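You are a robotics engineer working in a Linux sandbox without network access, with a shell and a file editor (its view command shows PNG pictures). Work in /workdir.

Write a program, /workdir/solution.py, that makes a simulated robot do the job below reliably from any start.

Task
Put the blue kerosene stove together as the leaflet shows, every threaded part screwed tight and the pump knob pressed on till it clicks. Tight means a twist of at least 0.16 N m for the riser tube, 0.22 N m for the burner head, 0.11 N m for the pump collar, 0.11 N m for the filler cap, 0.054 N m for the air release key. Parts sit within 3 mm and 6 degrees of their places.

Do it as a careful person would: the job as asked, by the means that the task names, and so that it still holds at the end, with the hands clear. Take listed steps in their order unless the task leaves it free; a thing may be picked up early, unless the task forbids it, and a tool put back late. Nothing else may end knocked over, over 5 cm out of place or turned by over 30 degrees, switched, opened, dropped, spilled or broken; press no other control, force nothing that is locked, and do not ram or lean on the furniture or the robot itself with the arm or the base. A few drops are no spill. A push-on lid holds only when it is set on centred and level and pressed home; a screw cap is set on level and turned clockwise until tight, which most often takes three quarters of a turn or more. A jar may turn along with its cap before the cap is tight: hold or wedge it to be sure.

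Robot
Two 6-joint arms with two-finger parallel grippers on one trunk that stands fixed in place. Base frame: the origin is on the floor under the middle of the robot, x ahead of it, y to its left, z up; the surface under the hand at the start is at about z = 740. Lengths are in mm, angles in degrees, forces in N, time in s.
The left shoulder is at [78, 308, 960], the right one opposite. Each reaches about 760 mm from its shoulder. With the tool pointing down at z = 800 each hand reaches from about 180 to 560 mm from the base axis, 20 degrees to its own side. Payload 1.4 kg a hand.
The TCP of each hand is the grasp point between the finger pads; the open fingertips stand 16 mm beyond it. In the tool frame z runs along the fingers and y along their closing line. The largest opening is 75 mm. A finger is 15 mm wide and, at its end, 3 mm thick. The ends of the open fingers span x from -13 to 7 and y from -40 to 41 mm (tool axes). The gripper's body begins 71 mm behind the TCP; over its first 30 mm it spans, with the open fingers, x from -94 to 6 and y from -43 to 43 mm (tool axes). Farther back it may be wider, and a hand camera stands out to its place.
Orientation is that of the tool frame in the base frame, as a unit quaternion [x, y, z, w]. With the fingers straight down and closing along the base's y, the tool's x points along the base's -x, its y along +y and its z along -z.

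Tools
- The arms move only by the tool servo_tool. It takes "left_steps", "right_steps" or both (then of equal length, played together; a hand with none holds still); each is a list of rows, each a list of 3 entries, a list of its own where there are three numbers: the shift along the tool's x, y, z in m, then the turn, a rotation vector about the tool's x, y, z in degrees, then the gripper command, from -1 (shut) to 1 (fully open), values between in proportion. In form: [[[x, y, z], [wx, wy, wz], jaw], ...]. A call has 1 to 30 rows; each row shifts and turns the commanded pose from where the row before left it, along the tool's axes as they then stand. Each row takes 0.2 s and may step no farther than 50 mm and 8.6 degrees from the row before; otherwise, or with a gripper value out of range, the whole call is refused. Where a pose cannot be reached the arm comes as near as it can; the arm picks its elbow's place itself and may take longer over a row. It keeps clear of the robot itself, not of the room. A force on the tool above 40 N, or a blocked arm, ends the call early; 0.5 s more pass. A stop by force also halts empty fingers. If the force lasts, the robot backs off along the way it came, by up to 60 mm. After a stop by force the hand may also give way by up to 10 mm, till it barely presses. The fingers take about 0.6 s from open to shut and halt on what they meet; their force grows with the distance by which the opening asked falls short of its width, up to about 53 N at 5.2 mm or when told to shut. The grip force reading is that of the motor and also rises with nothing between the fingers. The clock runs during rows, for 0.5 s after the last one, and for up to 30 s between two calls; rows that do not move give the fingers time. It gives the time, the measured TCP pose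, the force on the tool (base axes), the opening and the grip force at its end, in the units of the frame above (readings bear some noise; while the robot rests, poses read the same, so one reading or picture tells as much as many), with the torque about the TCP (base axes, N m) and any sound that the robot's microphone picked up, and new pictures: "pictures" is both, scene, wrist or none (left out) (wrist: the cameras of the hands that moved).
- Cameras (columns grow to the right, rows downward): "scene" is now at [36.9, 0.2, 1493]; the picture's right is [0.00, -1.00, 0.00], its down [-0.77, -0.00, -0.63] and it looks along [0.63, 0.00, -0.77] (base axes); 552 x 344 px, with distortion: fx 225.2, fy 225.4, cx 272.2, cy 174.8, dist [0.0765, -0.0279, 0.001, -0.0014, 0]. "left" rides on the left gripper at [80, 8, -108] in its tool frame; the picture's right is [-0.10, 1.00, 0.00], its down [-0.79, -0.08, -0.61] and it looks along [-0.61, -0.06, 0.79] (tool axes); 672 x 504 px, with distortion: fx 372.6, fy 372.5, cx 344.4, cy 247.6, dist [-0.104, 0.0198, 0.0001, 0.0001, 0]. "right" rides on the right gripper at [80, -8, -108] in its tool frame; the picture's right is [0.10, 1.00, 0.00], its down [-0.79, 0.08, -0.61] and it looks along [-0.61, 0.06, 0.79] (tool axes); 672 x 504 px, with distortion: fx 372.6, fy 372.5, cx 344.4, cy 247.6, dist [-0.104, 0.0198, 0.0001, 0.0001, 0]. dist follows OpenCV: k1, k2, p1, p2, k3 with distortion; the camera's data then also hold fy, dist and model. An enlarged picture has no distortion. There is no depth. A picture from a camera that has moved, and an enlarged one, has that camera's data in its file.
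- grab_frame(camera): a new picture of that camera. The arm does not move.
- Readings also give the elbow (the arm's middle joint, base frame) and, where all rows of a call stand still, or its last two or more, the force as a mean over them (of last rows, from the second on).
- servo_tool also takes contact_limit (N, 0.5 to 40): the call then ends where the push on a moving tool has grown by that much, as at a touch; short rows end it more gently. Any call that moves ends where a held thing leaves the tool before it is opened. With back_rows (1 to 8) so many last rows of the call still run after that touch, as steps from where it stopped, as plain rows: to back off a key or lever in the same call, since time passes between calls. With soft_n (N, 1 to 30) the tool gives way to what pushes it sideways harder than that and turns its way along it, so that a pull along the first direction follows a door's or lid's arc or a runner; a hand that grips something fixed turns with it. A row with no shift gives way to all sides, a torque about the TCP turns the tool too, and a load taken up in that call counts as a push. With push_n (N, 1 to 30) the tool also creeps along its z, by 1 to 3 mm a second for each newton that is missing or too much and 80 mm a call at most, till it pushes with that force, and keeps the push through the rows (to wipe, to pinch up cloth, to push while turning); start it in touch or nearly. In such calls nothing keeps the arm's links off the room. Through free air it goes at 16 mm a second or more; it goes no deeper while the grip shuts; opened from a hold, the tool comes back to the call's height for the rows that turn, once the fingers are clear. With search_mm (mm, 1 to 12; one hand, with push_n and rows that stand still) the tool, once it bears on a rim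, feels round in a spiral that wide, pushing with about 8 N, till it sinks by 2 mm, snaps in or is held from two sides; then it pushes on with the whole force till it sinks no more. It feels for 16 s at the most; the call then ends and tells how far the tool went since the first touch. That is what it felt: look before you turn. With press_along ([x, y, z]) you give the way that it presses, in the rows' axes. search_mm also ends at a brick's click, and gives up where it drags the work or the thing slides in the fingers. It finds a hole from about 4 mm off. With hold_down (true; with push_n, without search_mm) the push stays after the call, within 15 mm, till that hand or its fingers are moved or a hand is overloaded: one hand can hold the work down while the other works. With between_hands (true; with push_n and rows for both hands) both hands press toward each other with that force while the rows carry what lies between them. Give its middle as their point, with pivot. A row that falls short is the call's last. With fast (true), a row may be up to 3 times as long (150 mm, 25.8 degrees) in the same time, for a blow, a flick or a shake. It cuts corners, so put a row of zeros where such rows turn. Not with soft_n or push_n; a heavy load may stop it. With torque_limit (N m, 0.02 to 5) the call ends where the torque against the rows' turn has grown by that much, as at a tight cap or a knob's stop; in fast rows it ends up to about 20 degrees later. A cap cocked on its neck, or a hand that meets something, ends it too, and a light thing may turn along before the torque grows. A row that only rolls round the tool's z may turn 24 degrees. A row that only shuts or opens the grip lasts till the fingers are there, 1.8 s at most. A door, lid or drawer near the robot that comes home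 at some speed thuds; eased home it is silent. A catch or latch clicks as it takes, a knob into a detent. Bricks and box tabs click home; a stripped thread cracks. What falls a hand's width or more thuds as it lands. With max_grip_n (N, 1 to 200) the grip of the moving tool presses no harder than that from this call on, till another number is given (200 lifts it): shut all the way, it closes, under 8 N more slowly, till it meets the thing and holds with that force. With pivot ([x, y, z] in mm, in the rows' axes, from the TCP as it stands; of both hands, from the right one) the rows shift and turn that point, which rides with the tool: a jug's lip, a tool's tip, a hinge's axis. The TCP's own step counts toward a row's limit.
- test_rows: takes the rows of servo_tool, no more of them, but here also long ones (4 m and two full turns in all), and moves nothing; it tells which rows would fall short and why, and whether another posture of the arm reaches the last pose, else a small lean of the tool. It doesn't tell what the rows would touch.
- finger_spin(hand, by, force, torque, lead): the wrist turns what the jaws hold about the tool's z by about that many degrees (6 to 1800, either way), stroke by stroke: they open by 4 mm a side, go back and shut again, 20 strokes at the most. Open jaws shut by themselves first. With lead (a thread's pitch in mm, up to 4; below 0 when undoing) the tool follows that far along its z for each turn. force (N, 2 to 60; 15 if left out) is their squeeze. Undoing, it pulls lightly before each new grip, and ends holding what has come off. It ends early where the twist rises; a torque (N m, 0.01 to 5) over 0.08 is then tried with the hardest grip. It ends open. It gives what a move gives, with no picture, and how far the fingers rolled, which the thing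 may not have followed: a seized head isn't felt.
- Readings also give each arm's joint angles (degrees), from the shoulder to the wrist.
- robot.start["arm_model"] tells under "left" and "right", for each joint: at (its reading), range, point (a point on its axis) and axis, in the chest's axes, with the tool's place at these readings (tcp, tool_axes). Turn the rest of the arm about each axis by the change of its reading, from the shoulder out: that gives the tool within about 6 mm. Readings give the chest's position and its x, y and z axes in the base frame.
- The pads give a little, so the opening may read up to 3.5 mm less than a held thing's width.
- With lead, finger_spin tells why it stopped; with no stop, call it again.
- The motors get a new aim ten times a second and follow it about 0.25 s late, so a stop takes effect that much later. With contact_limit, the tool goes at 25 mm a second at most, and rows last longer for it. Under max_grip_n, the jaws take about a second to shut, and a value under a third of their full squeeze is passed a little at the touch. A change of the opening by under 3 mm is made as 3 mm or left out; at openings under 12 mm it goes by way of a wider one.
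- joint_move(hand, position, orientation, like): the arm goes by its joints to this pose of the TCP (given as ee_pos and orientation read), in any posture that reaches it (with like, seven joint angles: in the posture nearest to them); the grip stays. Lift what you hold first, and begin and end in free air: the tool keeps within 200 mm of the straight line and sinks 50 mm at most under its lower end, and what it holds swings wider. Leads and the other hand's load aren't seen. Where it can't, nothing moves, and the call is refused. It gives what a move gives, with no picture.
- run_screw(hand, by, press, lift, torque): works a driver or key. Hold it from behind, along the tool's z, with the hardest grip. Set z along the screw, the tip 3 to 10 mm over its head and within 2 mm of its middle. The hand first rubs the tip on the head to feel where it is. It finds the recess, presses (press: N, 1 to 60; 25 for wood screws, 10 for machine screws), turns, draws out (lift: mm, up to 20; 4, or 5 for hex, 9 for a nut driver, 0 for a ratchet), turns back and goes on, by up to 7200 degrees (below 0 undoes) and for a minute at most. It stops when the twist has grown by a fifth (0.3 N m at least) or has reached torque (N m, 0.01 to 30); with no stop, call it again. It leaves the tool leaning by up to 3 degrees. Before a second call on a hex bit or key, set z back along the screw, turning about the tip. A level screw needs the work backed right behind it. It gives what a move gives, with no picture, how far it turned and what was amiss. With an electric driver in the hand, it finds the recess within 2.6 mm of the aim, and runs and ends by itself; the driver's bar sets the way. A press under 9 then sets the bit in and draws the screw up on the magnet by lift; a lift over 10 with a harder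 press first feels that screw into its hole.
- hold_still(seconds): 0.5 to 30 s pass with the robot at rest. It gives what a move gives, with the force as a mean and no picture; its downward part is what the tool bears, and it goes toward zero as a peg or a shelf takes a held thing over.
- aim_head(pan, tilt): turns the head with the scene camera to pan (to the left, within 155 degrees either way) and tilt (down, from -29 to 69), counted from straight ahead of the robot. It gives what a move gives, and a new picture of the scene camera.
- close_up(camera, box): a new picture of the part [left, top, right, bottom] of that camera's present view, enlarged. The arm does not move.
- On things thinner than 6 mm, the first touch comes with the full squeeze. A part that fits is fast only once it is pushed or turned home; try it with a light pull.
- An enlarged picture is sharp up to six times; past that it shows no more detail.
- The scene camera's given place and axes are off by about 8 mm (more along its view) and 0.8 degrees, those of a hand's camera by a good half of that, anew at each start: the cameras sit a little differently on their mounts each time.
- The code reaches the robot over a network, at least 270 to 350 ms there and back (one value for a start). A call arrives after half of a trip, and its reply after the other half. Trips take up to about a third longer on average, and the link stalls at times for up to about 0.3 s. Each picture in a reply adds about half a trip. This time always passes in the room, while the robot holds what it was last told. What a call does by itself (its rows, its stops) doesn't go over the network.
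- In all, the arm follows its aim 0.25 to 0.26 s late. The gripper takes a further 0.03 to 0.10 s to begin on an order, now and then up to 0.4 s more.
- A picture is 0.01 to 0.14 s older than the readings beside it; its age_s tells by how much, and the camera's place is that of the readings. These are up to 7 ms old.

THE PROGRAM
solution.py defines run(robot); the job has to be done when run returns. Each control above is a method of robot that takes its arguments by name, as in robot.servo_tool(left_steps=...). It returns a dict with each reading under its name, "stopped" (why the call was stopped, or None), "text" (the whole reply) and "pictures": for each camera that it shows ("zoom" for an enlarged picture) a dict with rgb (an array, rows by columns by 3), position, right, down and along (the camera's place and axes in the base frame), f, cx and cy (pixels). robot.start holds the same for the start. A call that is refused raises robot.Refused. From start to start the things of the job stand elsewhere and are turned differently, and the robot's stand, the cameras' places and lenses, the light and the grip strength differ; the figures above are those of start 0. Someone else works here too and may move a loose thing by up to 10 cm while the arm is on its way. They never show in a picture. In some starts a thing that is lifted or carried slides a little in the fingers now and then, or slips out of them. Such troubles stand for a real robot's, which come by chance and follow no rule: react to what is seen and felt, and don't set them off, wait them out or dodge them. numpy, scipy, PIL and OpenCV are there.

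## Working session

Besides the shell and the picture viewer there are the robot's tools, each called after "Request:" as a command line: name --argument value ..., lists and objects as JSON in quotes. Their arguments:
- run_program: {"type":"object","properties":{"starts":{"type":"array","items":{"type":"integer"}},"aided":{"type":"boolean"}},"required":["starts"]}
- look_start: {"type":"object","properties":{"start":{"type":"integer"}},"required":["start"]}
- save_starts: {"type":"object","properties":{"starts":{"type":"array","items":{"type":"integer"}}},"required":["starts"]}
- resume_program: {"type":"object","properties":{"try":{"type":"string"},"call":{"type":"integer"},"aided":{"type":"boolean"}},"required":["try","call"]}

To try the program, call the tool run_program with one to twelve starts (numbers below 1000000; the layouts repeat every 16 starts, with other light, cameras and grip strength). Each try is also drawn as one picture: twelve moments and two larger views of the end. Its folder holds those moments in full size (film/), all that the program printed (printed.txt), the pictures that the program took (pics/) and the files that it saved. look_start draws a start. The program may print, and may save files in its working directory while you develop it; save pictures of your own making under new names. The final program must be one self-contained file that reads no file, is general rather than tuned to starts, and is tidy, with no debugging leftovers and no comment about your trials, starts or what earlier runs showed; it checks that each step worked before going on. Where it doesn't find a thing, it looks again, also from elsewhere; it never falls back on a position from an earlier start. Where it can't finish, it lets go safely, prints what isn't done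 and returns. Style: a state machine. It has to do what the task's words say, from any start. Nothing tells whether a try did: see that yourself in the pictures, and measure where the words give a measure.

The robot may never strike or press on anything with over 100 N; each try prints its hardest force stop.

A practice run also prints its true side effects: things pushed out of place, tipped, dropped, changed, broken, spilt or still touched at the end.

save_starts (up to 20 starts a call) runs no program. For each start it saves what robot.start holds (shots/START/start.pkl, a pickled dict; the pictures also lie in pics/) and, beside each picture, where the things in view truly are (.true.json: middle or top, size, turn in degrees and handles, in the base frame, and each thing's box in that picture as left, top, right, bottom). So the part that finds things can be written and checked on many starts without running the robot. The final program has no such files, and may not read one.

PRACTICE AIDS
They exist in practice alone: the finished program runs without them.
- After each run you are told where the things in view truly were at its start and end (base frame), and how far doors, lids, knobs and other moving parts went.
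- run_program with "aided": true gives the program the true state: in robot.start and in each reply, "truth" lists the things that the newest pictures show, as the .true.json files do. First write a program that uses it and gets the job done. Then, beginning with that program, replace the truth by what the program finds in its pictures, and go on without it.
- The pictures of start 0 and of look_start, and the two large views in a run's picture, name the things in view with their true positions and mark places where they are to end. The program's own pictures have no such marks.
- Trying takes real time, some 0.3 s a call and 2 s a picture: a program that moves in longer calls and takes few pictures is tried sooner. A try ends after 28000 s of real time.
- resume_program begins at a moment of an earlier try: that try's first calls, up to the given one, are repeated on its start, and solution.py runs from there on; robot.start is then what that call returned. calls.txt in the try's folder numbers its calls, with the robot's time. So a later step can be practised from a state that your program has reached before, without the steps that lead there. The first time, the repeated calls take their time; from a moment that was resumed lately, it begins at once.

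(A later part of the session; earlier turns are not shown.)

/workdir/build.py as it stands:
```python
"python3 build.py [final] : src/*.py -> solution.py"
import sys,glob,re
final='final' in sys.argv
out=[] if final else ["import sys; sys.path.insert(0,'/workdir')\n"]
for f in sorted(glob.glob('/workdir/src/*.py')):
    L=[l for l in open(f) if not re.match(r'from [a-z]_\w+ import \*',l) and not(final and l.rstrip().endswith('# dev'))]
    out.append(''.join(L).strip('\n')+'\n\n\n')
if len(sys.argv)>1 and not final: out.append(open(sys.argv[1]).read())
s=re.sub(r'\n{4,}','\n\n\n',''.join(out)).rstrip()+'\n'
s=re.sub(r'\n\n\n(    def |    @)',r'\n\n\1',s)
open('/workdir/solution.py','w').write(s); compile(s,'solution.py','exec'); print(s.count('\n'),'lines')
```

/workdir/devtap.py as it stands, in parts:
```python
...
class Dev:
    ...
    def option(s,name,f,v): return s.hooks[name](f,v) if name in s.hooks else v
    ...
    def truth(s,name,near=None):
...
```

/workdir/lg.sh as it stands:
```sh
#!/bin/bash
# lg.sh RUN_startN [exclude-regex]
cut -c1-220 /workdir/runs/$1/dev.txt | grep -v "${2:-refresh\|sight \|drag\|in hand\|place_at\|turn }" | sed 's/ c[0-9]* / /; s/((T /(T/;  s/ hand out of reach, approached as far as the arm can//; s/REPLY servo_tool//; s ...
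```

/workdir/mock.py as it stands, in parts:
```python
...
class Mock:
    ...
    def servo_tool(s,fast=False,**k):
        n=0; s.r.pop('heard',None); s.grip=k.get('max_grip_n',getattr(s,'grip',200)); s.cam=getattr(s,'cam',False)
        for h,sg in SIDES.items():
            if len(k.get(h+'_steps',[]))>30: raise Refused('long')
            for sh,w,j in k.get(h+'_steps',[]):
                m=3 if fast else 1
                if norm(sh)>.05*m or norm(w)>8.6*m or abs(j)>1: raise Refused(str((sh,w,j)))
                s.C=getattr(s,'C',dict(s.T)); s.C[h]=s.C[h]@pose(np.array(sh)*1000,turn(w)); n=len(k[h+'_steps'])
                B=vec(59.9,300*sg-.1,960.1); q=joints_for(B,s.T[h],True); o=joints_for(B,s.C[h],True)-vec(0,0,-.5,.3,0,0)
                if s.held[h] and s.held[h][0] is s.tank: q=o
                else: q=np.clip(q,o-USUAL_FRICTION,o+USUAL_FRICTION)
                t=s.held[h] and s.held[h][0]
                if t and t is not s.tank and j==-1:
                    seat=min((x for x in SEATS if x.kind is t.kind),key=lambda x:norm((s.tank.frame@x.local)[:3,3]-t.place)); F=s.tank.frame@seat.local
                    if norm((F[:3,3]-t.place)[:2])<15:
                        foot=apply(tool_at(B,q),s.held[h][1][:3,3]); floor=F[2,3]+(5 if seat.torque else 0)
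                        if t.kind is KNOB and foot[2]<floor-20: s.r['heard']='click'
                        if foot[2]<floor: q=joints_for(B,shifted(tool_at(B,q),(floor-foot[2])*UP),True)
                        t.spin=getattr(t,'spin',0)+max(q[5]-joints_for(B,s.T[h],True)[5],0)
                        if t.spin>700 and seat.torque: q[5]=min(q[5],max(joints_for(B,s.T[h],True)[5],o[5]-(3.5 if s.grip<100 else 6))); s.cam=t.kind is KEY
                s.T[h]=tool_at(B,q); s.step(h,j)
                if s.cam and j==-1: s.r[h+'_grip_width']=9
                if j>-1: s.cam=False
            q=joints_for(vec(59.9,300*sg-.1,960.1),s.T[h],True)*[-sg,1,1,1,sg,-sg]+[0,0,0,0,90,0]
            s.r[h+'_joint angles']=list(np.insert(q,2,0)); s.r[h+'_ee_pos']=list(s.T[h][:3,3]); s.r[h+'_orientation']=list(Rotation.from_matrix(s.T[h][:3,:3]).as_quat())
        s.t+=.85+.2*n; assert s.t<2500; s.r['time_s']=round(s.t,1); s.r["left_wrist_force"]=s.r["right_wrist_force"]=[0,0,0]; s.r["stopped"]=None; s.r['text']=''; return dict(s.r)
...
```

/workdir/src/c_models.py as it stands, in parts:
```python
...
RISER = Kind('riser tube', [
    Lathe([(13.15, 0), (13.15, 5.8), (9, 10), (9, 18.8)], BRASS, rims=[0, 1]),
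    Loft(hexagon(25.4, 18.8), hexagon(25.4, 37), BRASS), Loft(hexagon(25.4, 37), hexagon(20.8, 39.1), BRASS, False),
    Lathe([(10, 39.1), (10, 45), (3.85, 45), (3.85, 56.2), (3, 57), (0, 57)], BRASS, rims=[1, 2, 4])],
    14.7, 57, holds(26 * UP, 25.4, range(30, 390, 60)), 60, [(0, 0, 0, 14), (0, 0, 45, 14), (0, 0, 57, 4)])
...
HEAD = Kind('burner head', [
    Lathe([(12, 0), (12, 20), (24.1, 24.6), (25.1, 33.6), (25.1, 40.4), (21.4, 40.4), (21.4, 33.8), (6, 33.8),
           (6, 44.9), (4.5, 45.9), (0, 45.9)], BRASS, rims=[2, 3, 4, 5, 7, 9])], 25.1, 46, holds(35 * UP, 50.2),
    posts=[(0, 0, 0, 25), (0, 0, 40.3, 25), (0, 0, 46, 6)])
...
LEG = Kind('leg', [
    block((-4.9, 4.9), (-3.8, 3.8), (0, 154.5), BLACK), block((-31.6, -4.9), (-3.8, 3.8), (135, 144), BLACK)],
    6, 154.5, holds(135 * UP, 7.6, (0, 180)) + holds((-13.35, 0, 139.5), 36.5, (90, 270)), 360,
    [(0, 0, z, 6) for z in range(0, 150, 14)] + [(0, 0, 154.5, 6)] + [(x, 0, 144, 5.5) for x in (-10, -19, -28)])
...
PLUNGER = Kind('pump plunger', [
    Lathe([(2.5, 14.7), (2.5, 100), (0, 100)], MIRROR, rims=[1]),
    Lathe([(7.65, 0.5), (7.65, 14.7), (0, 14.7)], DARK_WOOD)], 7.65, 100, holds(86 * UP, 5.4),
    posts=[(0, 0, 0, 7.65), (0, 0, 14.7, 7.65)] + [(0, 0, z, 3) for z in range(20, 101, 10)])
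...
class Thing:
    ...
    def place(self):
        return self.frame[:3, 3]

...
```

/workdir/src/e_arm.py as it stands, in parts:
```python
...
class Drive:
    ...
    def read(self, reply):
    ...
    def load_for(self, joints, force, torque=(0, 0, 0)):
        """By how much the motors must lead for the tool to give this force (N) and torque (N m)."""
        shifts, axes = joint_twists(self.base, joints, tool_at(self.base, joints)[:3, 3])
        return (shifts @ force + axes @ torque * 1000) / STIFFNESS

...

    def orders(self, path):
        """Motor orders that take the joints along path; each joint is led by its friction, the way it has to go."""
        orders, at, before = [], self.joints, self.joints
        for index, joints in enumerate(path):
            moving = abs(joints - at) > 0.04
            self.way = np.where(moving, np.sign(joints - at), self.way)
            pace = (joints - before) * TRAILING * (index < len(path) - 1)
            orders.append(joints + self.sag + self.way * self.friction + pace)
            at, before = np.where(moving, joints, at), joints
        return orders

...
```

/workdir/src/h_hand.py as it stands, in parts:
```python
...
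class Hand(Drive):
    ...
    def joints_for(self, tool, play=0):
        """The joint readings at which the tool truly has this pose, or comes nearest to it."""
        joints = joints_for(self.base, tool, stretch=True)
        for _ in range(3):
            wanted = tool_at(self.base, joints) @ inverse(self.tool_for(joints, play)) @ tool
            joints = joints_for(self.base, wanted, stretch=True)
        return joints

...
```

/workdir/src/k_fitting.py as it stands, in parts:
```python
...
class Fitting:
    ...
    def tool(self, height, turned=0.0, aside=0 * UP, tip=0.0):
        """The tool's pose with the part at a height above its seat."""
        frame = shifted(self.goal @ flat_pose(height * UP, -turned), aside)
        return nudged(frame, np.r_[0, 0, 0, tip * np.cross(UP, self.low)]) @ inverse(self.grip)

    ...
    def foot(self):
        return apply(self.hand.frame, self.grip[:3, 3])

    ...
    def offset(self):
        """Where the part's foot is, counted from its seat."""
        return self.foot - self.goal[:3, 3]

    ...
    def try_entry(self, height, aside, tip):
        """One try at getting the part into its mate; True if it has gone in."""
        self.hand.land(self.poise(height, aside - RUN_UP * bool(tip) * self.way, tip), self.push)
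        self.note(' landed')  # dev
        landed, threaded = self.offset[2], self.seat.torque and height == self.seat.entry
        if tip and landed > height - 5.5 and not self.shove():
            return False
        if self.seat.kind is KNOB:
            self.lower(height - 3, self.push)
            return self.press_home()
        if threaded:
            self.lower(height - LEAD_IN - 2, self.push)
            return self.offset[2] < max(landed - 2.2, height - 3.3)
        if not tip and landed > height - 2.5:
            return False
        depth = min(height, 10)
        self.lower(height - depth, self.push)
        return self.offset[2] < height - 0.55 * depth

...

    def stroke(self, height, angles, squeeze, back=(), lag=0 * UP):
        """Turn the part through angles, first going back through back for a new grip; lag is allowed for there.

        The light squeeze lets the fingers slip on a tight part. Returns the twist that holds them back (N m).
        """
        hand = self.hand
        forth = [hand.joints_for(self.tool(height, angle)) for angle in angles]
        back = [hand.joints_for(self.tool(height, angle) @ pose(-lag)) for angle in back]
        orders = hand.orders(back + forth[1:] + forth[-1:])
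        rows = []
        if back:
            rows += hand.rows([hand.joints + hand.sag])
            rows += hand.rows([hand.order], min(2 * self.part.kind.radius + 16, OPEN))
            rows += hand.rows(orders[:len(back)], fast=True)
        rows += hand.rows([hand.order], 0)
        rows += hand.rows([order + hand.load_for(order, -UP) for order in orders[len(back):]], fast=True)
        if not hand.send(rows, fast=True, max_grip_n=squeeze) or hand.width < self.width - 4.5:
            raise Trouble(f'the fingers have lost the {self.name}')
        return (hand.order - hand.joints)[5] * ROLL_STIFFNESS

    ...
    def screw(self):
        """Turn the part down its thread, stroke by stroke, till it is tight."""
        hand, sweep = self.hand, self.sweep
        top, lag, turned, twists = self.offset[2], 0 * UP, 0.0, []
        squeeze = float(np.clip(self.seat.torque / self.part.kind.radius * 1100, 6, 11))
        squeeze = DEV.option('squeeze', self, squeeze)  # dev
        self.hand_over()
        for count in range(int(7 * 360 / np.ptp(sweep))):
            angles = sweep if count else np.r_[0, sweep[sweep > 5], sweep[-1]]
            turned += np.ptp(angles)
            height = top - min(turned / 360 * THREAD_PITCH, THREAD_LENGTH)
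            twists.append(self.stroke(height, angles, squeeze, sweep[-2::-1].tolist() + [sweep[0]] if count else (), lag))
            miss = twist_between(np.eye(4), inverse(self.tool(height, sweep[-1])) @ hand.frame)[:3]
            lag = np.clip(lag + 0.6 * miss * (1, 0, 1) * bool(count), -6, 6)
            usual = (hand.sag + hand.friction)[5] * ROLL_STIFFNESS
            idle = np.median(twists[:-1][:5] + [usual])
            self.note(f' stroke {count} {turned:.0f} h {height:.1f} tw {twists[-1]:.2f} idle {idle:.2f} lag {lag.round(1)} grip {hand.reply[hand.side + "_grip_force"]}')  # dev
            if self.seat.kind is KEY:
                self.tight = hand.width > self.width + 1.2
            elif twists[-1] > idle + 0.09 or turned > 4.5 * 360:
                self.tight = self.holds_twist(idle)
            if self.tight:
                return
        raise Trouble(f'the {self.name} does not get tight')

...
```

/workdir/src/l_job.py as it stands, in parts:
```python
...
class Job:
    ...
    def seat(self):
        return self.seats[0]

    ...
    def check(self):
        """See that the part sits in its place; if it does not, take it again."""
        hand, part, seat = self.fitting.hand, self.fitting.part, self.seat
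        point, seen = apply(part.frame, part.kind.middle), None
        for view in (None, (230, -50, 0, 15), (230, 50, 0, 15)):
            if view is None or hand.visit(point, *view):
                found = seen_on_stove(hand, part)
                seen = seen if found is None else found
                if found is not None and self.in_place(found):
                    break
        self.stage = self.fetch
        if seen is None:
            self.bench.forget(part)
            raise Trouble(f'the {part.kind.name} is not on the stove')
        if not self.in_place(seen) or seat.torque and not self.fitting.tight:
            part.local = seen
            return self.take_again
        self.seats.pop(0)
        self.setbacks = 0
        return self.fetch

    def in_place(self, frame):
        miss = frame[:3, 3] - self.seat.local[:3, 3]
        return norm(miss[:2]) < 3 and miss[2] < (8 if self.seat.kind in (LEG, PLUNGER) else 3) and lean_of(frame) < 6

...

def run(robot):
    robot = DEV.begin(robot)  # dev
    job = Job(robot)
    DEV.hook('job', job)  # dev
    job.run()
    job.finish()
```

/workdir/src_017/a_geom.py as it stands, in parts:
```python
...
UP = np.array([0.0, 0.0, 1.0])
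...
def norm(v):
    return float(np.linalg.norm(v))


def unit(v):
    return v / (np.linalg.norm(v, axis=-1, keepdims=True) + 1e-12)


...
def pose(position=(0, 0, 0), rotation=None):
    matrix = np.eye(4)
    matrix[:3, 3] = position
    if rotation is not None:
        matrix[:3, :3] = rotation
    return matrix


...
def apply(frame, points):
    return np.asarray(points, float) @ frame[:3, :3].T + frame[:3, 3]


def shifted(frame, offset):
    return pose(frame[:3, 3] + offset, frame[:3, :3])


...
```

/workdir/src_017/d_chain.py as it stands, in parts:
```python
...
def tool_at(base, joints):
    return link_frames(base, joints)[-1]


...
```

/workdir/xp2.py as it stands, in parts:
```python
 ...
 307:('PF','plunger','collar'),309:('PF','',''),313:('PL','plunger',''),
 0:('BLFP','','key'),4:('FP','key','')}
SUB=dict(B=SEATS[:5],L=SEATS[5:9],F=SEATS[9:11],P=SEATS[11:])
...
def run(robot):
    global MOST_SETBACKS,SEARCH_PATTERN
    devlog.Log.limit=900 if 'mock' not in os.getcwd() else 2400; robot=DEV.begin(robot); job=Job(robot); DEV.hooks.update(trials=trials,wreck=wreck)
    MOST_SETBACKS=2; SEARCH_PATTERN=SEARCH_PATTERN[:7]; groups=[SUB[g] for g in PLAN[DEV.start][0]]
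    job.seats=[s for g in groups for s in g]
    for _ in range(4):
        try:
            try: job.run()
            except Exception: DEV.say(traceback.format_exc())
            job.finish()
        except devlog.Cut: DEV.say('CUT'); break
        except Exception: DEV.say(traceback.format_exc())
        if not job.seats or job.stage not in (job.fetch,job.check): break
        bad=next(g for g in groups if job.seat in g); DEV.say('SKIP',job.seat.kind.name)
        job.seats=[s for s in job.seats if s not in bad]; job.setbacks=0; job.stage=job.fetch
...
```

```bash
cd /workdir; pkill -f mock.py; python3 - <<'E'
s=open('/workdir/mock.py').read()
s=s.replace("""                        t.spin=getattr""","""                        d=(F[:3,3]-foot)*(1,1,0)
                        if foot[2]<F[2,3]+seat.entry-1 and norm(d)>2.5: q=joints_for(B,shifted(tool_at(B,q),d-2.5*unit(d)),True)
                        t.spin=getattr""")
open('/workdir/mock.py','w').write(s)
E
(timeout 1500 python3 mock.py 0 > /tmp/m0.txt 2>&1 &) ; timeout 570 python3 mock.py 4 2>&1 | tail; ./lg.sh mock_start4 "refresh\|sight \|drag\|in hand\|place_at\|wrist\|STATE\|before\|shut\|shove\|landed\|lower"| cut -c1-130 | tail -70
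```

```text
Setback: the air release key does not go in
Setback: the air release key does not go in
Setback: the air release key does not go in
Not done: air release key, pump plunger, pump collar, pump knob
Setback: the pump plunger is not on the stove
Setback: the pump plunger is nowhere in sight
Setback: the pump plunger is nowhere in sight
Not done: pump plunger, pump collar, pump knob
The stove is put together.
4 sim 749 pics 50 cpu 210
159s p28 measured [4.7 4.4 27.6] 6.7 31.5 -
159s p28 try 0
174s p28  stroke 0 90 h 4.5 tw -0.17 idle 0.01 lag [0. 0. 0.] grip 0 [-.79 .04 4.8] .92 31.5 -
180s p28  stroke 1 300 h 3.8 tw -0.16 idle -0.08 lag [ 0.2  0.  -2.8] grip 0 [1.3 .98 8.5] .27 31.5 -
187s p28  stroke 2 510 h 3 tw -0.16 idle -0.16 lag [ 0.3  0.  -4.1] grip 0 [1.2 .82 5.2] .53 31.5 -
194s p28  stroke 3 720 h 2.3 tw -0.16 idle -0.16 lag [ 0.4  0.  -4.7] grip 0 [1.3 .76 3.2] .65 31.5 -
200s p28  stroke 4 930 h 1.6 tw -0.15 idle -0.16 lag [ 0.5  0.  -4.9] grip 0 [1.3 .69 2.0] .70 31.5 -
207s p28  stroke 5 1140 h 0.9 tw -0.15 idle -0.16 lag [ 0.5  0.  -5. ] grip 0 [1.3 .65 1.0] .72 31.5 -
214s p28  stroke 6 1350 h 0.1 tw -0.15 idle -0.16 lag [ 0.6  0.  -5. ] grip 0 [1.2 .62 .20] .73 31.5 -
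220s p28  stroke 7 1560 h -0.6 tw -0.15 idle -0.16 lag [ 0.6  0.  -5.1] grip 0 [1.2 .59 -.57] .73 31.5 -
227s p28  stroke 8 1770 h -1.2 tw -0.15 idle -0.16 lag [ 0.6  0.  -5.1] grip 0 [1.2 .58 -1.2] .73 31.5 -
229s p28  twist 0.28 roll 93.1 [1.3 .60 -1.3] .86 31.5 -
234s p30 SITS filler cap [.06 .03 -.09 .19 -.29 -.01] 1 193 -
234s p30 ===== air release key
246s p31 tip 7 0 [-.79 -.62 0] [36.8 7.7 114.3 51.2 .18 9.5] [-105 75.0]
249s p33 measured [4.5 2.6 25.1] 8.2 2.7 -
266s p33 RESULT air release key 0 1.4 False
282s p33 RESULT air release key 0 -1.4 False
298s p33 RESULT air release key -1.5 0 False
298s p33 try 0
314s p33 try 1
330s p33 try 2
350s p35 measured [-.24 .40 25.3] 6.9 2.7 -
350s p35 try 3
366s p35 try 4
383s p35 try 5
399s p35 try 6
417s p35 SETBACK Trouble('the air release key does not go in')
418s p35 tip 7 0 [-.79 -.62 0] [36.8 7.5 114.6 50.9 .02 10.2] [-105 75.0]
419s p37 measured [6.6 5.7 25.1] 9.1 2.7 -
419s p37 try 0
436s p37 try 1
452s p37 try 2
471s p39 measured [-.39 .34 25.2] 6.8 2.7 -
471s p39 try 3
488s p39 try 4
504s p39 try 5
520s p39 try 6
538s p39 SETBACK Trouble('the air release key does not go in')
548s p39 put air release key [464.2 -122.3 740.0] -
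549s p39 ===== air release key
558s p40 tip 7 0 [-.79 -.62 0] [36.9 7.7 114.3 51.4 .20 9.6] [-105 75.0]
561s p42 measured [4.6 4.2 25.2] 8.5 2.7 -
561s p42 try 0
577s p42 try 1
593s p42 try 2
613s p44 measured [-.26 -.15 25.3] 6.7 2.7 -
613s p44 try 3
629s p44 try 4
645s p44 try 5
662s p44 try 6
679s p44 SETBACK Trouble('the air release key does not go in')
688s p44 put air release key [464.2 -122.3 740.0] -
692s p44 SKIP air release key
692s p44 ===== pump plunger
702s p45 tip 8 0 [-.56 .83 0] [-55.5 26.4 82.6 35.5 -3.4 6.3] [-45 45.0]
706s p47 measured [-17.4 -19 84.4] 10.3 3.9 -
706s p47 try 0
732s p49 SITS pump plunger [.12 -.02 -.89 -.23 .36 .01] 0 0 -
732s p49 SITS pump plunger [-.02 -.02 4.4 .21 -.42 .53] 0 0 -
735s p51 SITS pump plunger [.01 .03 -.94 -.19 .09 -.02] 0 0 -
735s p51 SITS pump plunger [.02 -.01 6.8 .24 -.17 .01] 0 0 -
739s p53 SITS pump plunger [.01 .07 -.85 .05 .09 0] 0 0 -
739s p53 SITS pump plunger [.04 -.05 7.8 -.02 -.28 0] 0 0 -
739s p53 SETBACK Trouble('the pump plunger is not on the stove')
742s p53 ===== pump plunger
742s p53 SETBACK Trouble('the pump plunger is nowhere in sight')
744s p53 ===== pump plunger
744s p53 SETBACK Trouble('the pump plunger is nowhere in sight')
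749s p53 SKIP pump plunger
```

```bash
cd /workdir; cat /tmp/m0.txt; ./lg.sh mock_start0 "refresh\|sight \|drag\|in hand\|place_at\|wrist\|STATE\|before\|shut\|shove\|landed\|lower\|stroke"| cut -c1-130 | tail -50; pkill -f mock.py;  python3 - <<'E'
def edit(p,*pairs):
    s=open(p).read()
    for a,b in pairs:
        assert a in s,(p,a)
        s=s.replace(a,b)
    open(p,'w').write(s)
edit('src/e_arm.py',("def orders(self, path):","def orders(self, path, start=None):"),
("        orders, at, before = [], self.joints, self.joints\n","        at = before = self.joints if start is None else start\n        orders = []\n"))
edit('src/k_fitting.py',
("""        forth = [hand.joints_for(self.tool(height, angle)) for angle in angles]
        back = [hand.joints_for(self.tool(height, angle) @ pose(-lag)) for angle in back]
        orders = hand.orders(back + forth[1:] + forth[-1:])
        rows = []
        if back:
""","""        forth = [hand.joints_for(self.tool(height, angle)) for angle in angles]
        rows = []
        if again:
            back = hand.orders([hand.joints_for(self.tool(height, angle) @ pose(-lag)) for angle in angles[-2::-1]])
"""),
("""            rows += hand.rows(orders[:len(back)], fast=True)
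        rows += hand.rows([hand.order], 0)
        rows += hand.rows([order + hand.load_for(order, -UP) for order in orders[len(back):]], fast=True)
""","""            rows += hand.rows(back + back[-1:], fast=True)
        rows += hand.rows([hand.order], 0)
        orders = [order + hand.load_for(order, -UP) for order in hand.orders(forth[1:], forth[0])]
        rows += hand.rows(orders + orders[-1:], fast=True)
"""),
("""def stroke(self, height, angles, squeeze, back=(), lag=0 * UP):
        \"\"\"Turn the part through angles, first going back through back for a new grip; lag is allowed for there.""",
"""def stroke(self, height, angles, squeeze, again, lag):
        \"\"\"Turn the part through angles; again, the hand first goes back for a new grip, allowing for its lag."""),
("sweep[-2::-1].tolist() + [sweep[0]] if count else (), lag","count > 0, lag"),
("            return self.offset[2] < max(landed - 2.2, height - 3.3)\n","            if DEV.option('accept', self, False): return True  # dev\n            return self.offset[2] < max(landed - 2.2, height - 3.3)\n"))
edit('src/l_job.py',
("""        point, seen = apply(part.frame, part.kind.middle), None
""","""        point, seen = apply(part.frame, part.kind.middle), None
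        if seat.kind is PLUNGER:
            return self.tick_off
"""),
("""            return self.take_again
        self.seats.pop(0)
        self.setbacks = 0
        return self.fetch
""","""            return self.take_again
        return self.tick_off

    def tick_off(self):
        self.seats.pop(0)
        self.setbacks, self.stage = 0, self.fetch
        return self.stage
"""),
("(8 if self.seat.kind in (LEG, PLUNGER) else 3)","(8 if self.seat.kind is LEG else 3)"),
('"""See that the part sits in its place; if it does not, take it again."""','"""See that the part sits in its place. The plunger\'s bright rod does not show well; it was felt to the bottom."""'))
edit('xp2.py',("def run(robot):","""def accept(f,v):
    t=DEV.truth(f.name,f.seat.local[:2,3])
    ok=t!='-' and norm(t[1]-f.seat.local[:2,3])<2 and t[2]<f.seat.local[2,3]+f.seat.entry-1.2
    DEV.say(' truly in',ok); return ok and f.seat.kind not in (RISER,HEAD) or 'mock' in os.getcwd()
def run(robot):"""),("wreck=wreck)","wreck=wreck,accept=accept)"),("4:('FP','key','')","4:('P','',''),3:('F','','key')"))
E
python3 build.py xp2.py;  (timeout 1500 python3 mock.py 3 > /tmp/m0.txt 2>&1 &) ; timeout 570 python3 mock.py 4 2>&1 | tail; ./lg.sh mock_start4 "refresh\|sight \|drag\|in hand\|place_at\|wrist\|STATE\|before\|shut\|shove\|landed\|lower"| cut -c1-130 | tail -40;  ./lg.sh mock_start3 "refresh\|sight \|drag\|in hand\|place_at\|wrist\|STATE\|before\|shut\|shove\|landed\|lower"| cut -c1-130 | tail -20
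```

```text
7s p10 left fingers [.02 0 -.04] .98
19s p13 right fingers [-.13 .02 .22] .99
25s p15 haul [332 40.0] 18 1 ()
47s p17 tank grips (15 21.5)
64s p17 tight route -1
94s p23 tank [321.1 40.4] -93.1 -
94s p23 tight route -3
120s p24 put filler cap [449.6 -67.9 740.0] -
120s p24 ===== riser tube
136s p25 tip 6 0 [-.61 -.79 0] [51.6 45.1 79.8 49.2 .06 10.0] [-105 75.0]
139s p27 measured [4.8 6.9 27.0] 8 23.9 -
139s p27 try 0
217s p27  twist 0.34 roll 81.5 [-.57 -.99 -.85] .27 23.9 -
222s p29 SITS riser tube [-1 -2.5 1.4 -2.1 .88 -.60] .55 176 -
222s p29 SITS riser tube [-.81 -.70 1 0 .84 32.8] .84 171 -
222s p29 ===== priming cup
235s p30 tip 10 0 [-.61 -.79 0] [52.9 39 82.3 48.9 -.14 -3.7] [-120 90.0]
238s p32 measured [4.1 5.1 29.7] 11.6 48.5 -
238s p32 try 0
257s p34 SITS priming cup [-.01 .02 -.03 .15 .08 .10] 1 202 -
257s p34 ===== burner head
268s p35 tip 6 0 [-.61 -.79 0] [51.5 41.1 73.1 60 .07 9.9] [-120 90.0]
272s p37 measured [5.4 7.3 26.8] 7.9 48.7 -
272s p37 try 0
347s p37  twist 0.41 roll 96.8 [-2.9 -3.5 1.5] .66 48.7 -
351s p39 SITS burner head [-.09 -.26 .37 -.15 -.05 2.3] 1 151 -
351s p39 ===== inner burner cap
364s p40 tip 6 0 [-.61 -.79 0] [52.3 22.3 101.1 30.8 1.4 -4.0] [-105 105.0]
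367s p42 measured [-.35 .23 30.4] 6.4 19.9 -
367s p42 try 0
381s p44 SITS inner burner cap [.05 .01 .56 .75 1.4 .09] 1 46 -
381s p44 ===== outer burner cap
393s p45 tip 4 0 [-.61 -.79 0] [52.6 32.8 83.2 50.2 .61 -3.8] [-105 105.0]
396s p47 measured [17.6 -10.8 36.0] 4.5 39.9 -
396s p47 try 0
419s p49 SITS outer burner cap [-.05 .04 -.11 .01 .10 -.64] 1 157 -
419s p49 ===== leg
436s p50 tip 9 0 [-.20 .98 0] [-32.7 25.4 87.1 61.2 -6.5 -89.6] [.00 0]
441s p52 measured [23.9 -15.7 53.2] 9.9 35 -
441s p52 try 0
460s p54 SITS leg [.06 -.24 -.33 -.10 -.02 -.21] 1 265 -
460s p54 ===== leg
473s p55 tip 9 180 [.95 -.32 0] [-46.4 32 77.8 78.1 -4.4 -72.6] [.00 0]
473s p55 tight route -15
478s p57 measured [-9.3 16 54.0] 8.6 6.1 -
478s p57 try 0
2418 lines
The stove is put together.
4 sim 293 pics 36 cpu 133
7s p10 left fingers [-.19 -.01 .52] .99
19s p13 right fingers [-.09 0 .21] 1.0
25s p15 haul [332 40.0] 0 1 ()
47s p17 tank grips (15 21.5)
94s p23 tank [322.1 39.6] -92.6 -
117s p24 put pump collar [465.1 -492.2 740.0] -
117s p24 ===== pump plunger
131s p25 tip 8 0 [-.56 .83 0] [-55.5 26.4 82.6 35.4 -3.4 6.3] [-45 45.0]
135s p27 measured [-16.2 -18.4 84.1] 10.3 3.9 -
135s p27 try 0
160s p27 ===== pump collar
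175s p28 tip 5 0 [-.85 -.52 0] [31.1 21.1 101.8 52.3 -.01 3.7] [-120 90.0]
179s p30 measured [1.1 .47 65.9] .19 30.5 -
179s p30 try 0
191s p32 measured [-1.7 -.96 22.0] .25 30.5 -
191s p32 try 0
203s p32  truly in False
206s p32  stroke 0 90 h 4.6 tw -0.15 idle 0.08 lag [0. 0. 0.] grip 0 [-.82 .14 4.7] .73 30.5 -
212s p32  stroke 1 300 h 3.8 tw 0.12 idle -0.03 lag [ 0.2  0.  -3. ] grip 0 [2.9 1.8 8.8] .70 30.5 -
215s p32  twist 0.15 roll 87.7 [2.8 1.7 8.8] .71 30.5 -
216s p32  twist 0.16 roll 88.3 [2.9 1.7 8.8] .71 30.5 -
217s p32  twist 0.16 roll 89 [2.8 1.7 8.7] .73 30.5 -
218s p32  twist 0.16 roll 89.7 [2.8 1.6 8.7] .74 30.5 -
225s p32  stroke 2 510 h 3.1 tw 0.12 idle 0.08 lag [ 0.2  0.  -4.2] grip 0 [2.7 1.6 5.2] .75 30.5 -
232s p32  stroke 3 720 h 2.4 tw 0.13 idle 0.10 lag [ 0.3  0.  -4.8] grip 0 [2.8 1.6 3.2] .74 30.5 -
238s p32  stroke 4 930 h 1.6 tw 0.61 idle 0.12 lag [ 0.3  0.  -5. ] grip 0 [1 .56 2.0] .74 30.5 -
241s p32  twist 0.28 roll 84 [1.8 .96 1.9] .76 30.5 -
246s p34 SITS pump collar [0 .02 -.06 -.10 .21 -.03] 1 191 -
246s p34 ===== pump knob
258s p35 tip 10 0 [-.85 -.52 0] [31 13.8 101.5 54.8 .03 3.7] [-120 90.0]
262s p37 measured [2.3 .74 30.1] 10.7 24.3 -
262s p37 try 0
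278s p37  press 6 [0, 0, 0] [-.69 -.41 .31] 1.6 24.3 -
279s p37  press 11 [0, 0, 0] [1.1 .63 .25] .97 24.3 -
281s p37  press 17 [0, 0, 0] [1.3 .77 .25] 1.4 24.3 -
283s p37  {'heard': 'click'}
283s p37  press 23 [0, 0, 0] [1.3 .77 .25] 1.9 24.3 -
285s p37  {'heard': 'click'}
285s p37  eased [1.1 .66 .22] 1.6 24.3 -
289s p39 SITS pump knob [.13 -.08 .25 .04 -.19 .03] 1 153 -
250s p33  stroke 4 795 h 2.2 tw 0.61 idle 0.07 lag [ 0.4  0.  -4.9] grip 0.1 [1.3 1.4 2.6] .68 9 -
258s p33  WRECK 0.15 rolled -0 w 9  
259s p33  WRECK 0.34 rolled -0 w 9  
260s p33  WRECK 0.58 rolled -0 w 9  
261s p33  WRECK 0.88 rolled -0 w 9  
262s p33  WRECK 0.90 rolled 2 w 9  
264s p33  WRECK 0.90 rolled 4.2 w 9  
265s p33  WRECK 0.90 rolled 6.3 w 9  
266s p33  WRECK 0.90 rolled 8.5 w 9  
268s p33  WRECK 0.90 rolled 10.7 w 9  
269s p33  WRECK 0.90 rolled 12.8 w 9  
270s p33  WRECK 0.90 rolled 15 w 9  
271s p33  WRECK 0.90 rolled 17.2 w 9  
272s p33  WRECK 0.90 rolled 19.3 w 9  
274s p33  WRECK 0.90 rolled 21.5 w 9  
275s p33  WRECK 0.90 rolled 23.6 w 9  
276s p33  WRECK 0.90 rolled 25.8 w 9  
281s p35 SITS air release key [.12 -.12 .28 .05 .55 11.3] .07 30 -
281s p35 SITS air release key [.12 .02 -.18 .20 .42 25.1] .11 28 -
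281s p35 SITS air release key [.34 -.27 -.09 .21 -.81 -67.7] .90 20 -
```

```bash
cd /workdir; pkill -f mock.py; sed -i 's/angles = sweep if count else np.r_\[0, sweep\[sweep > 5\], sweep\[-1\]\]/angles = sweep if count else np.linspace(0, sweep[-1], 6)/' src/k_fitting.py; grep -n "angles = sweep" src/k_fitting.py; python3 build.py xp2.py
```

```text
265:            angles = sweep if count else np.linspace(0, sweep[-1], 6)
2418 lines
```

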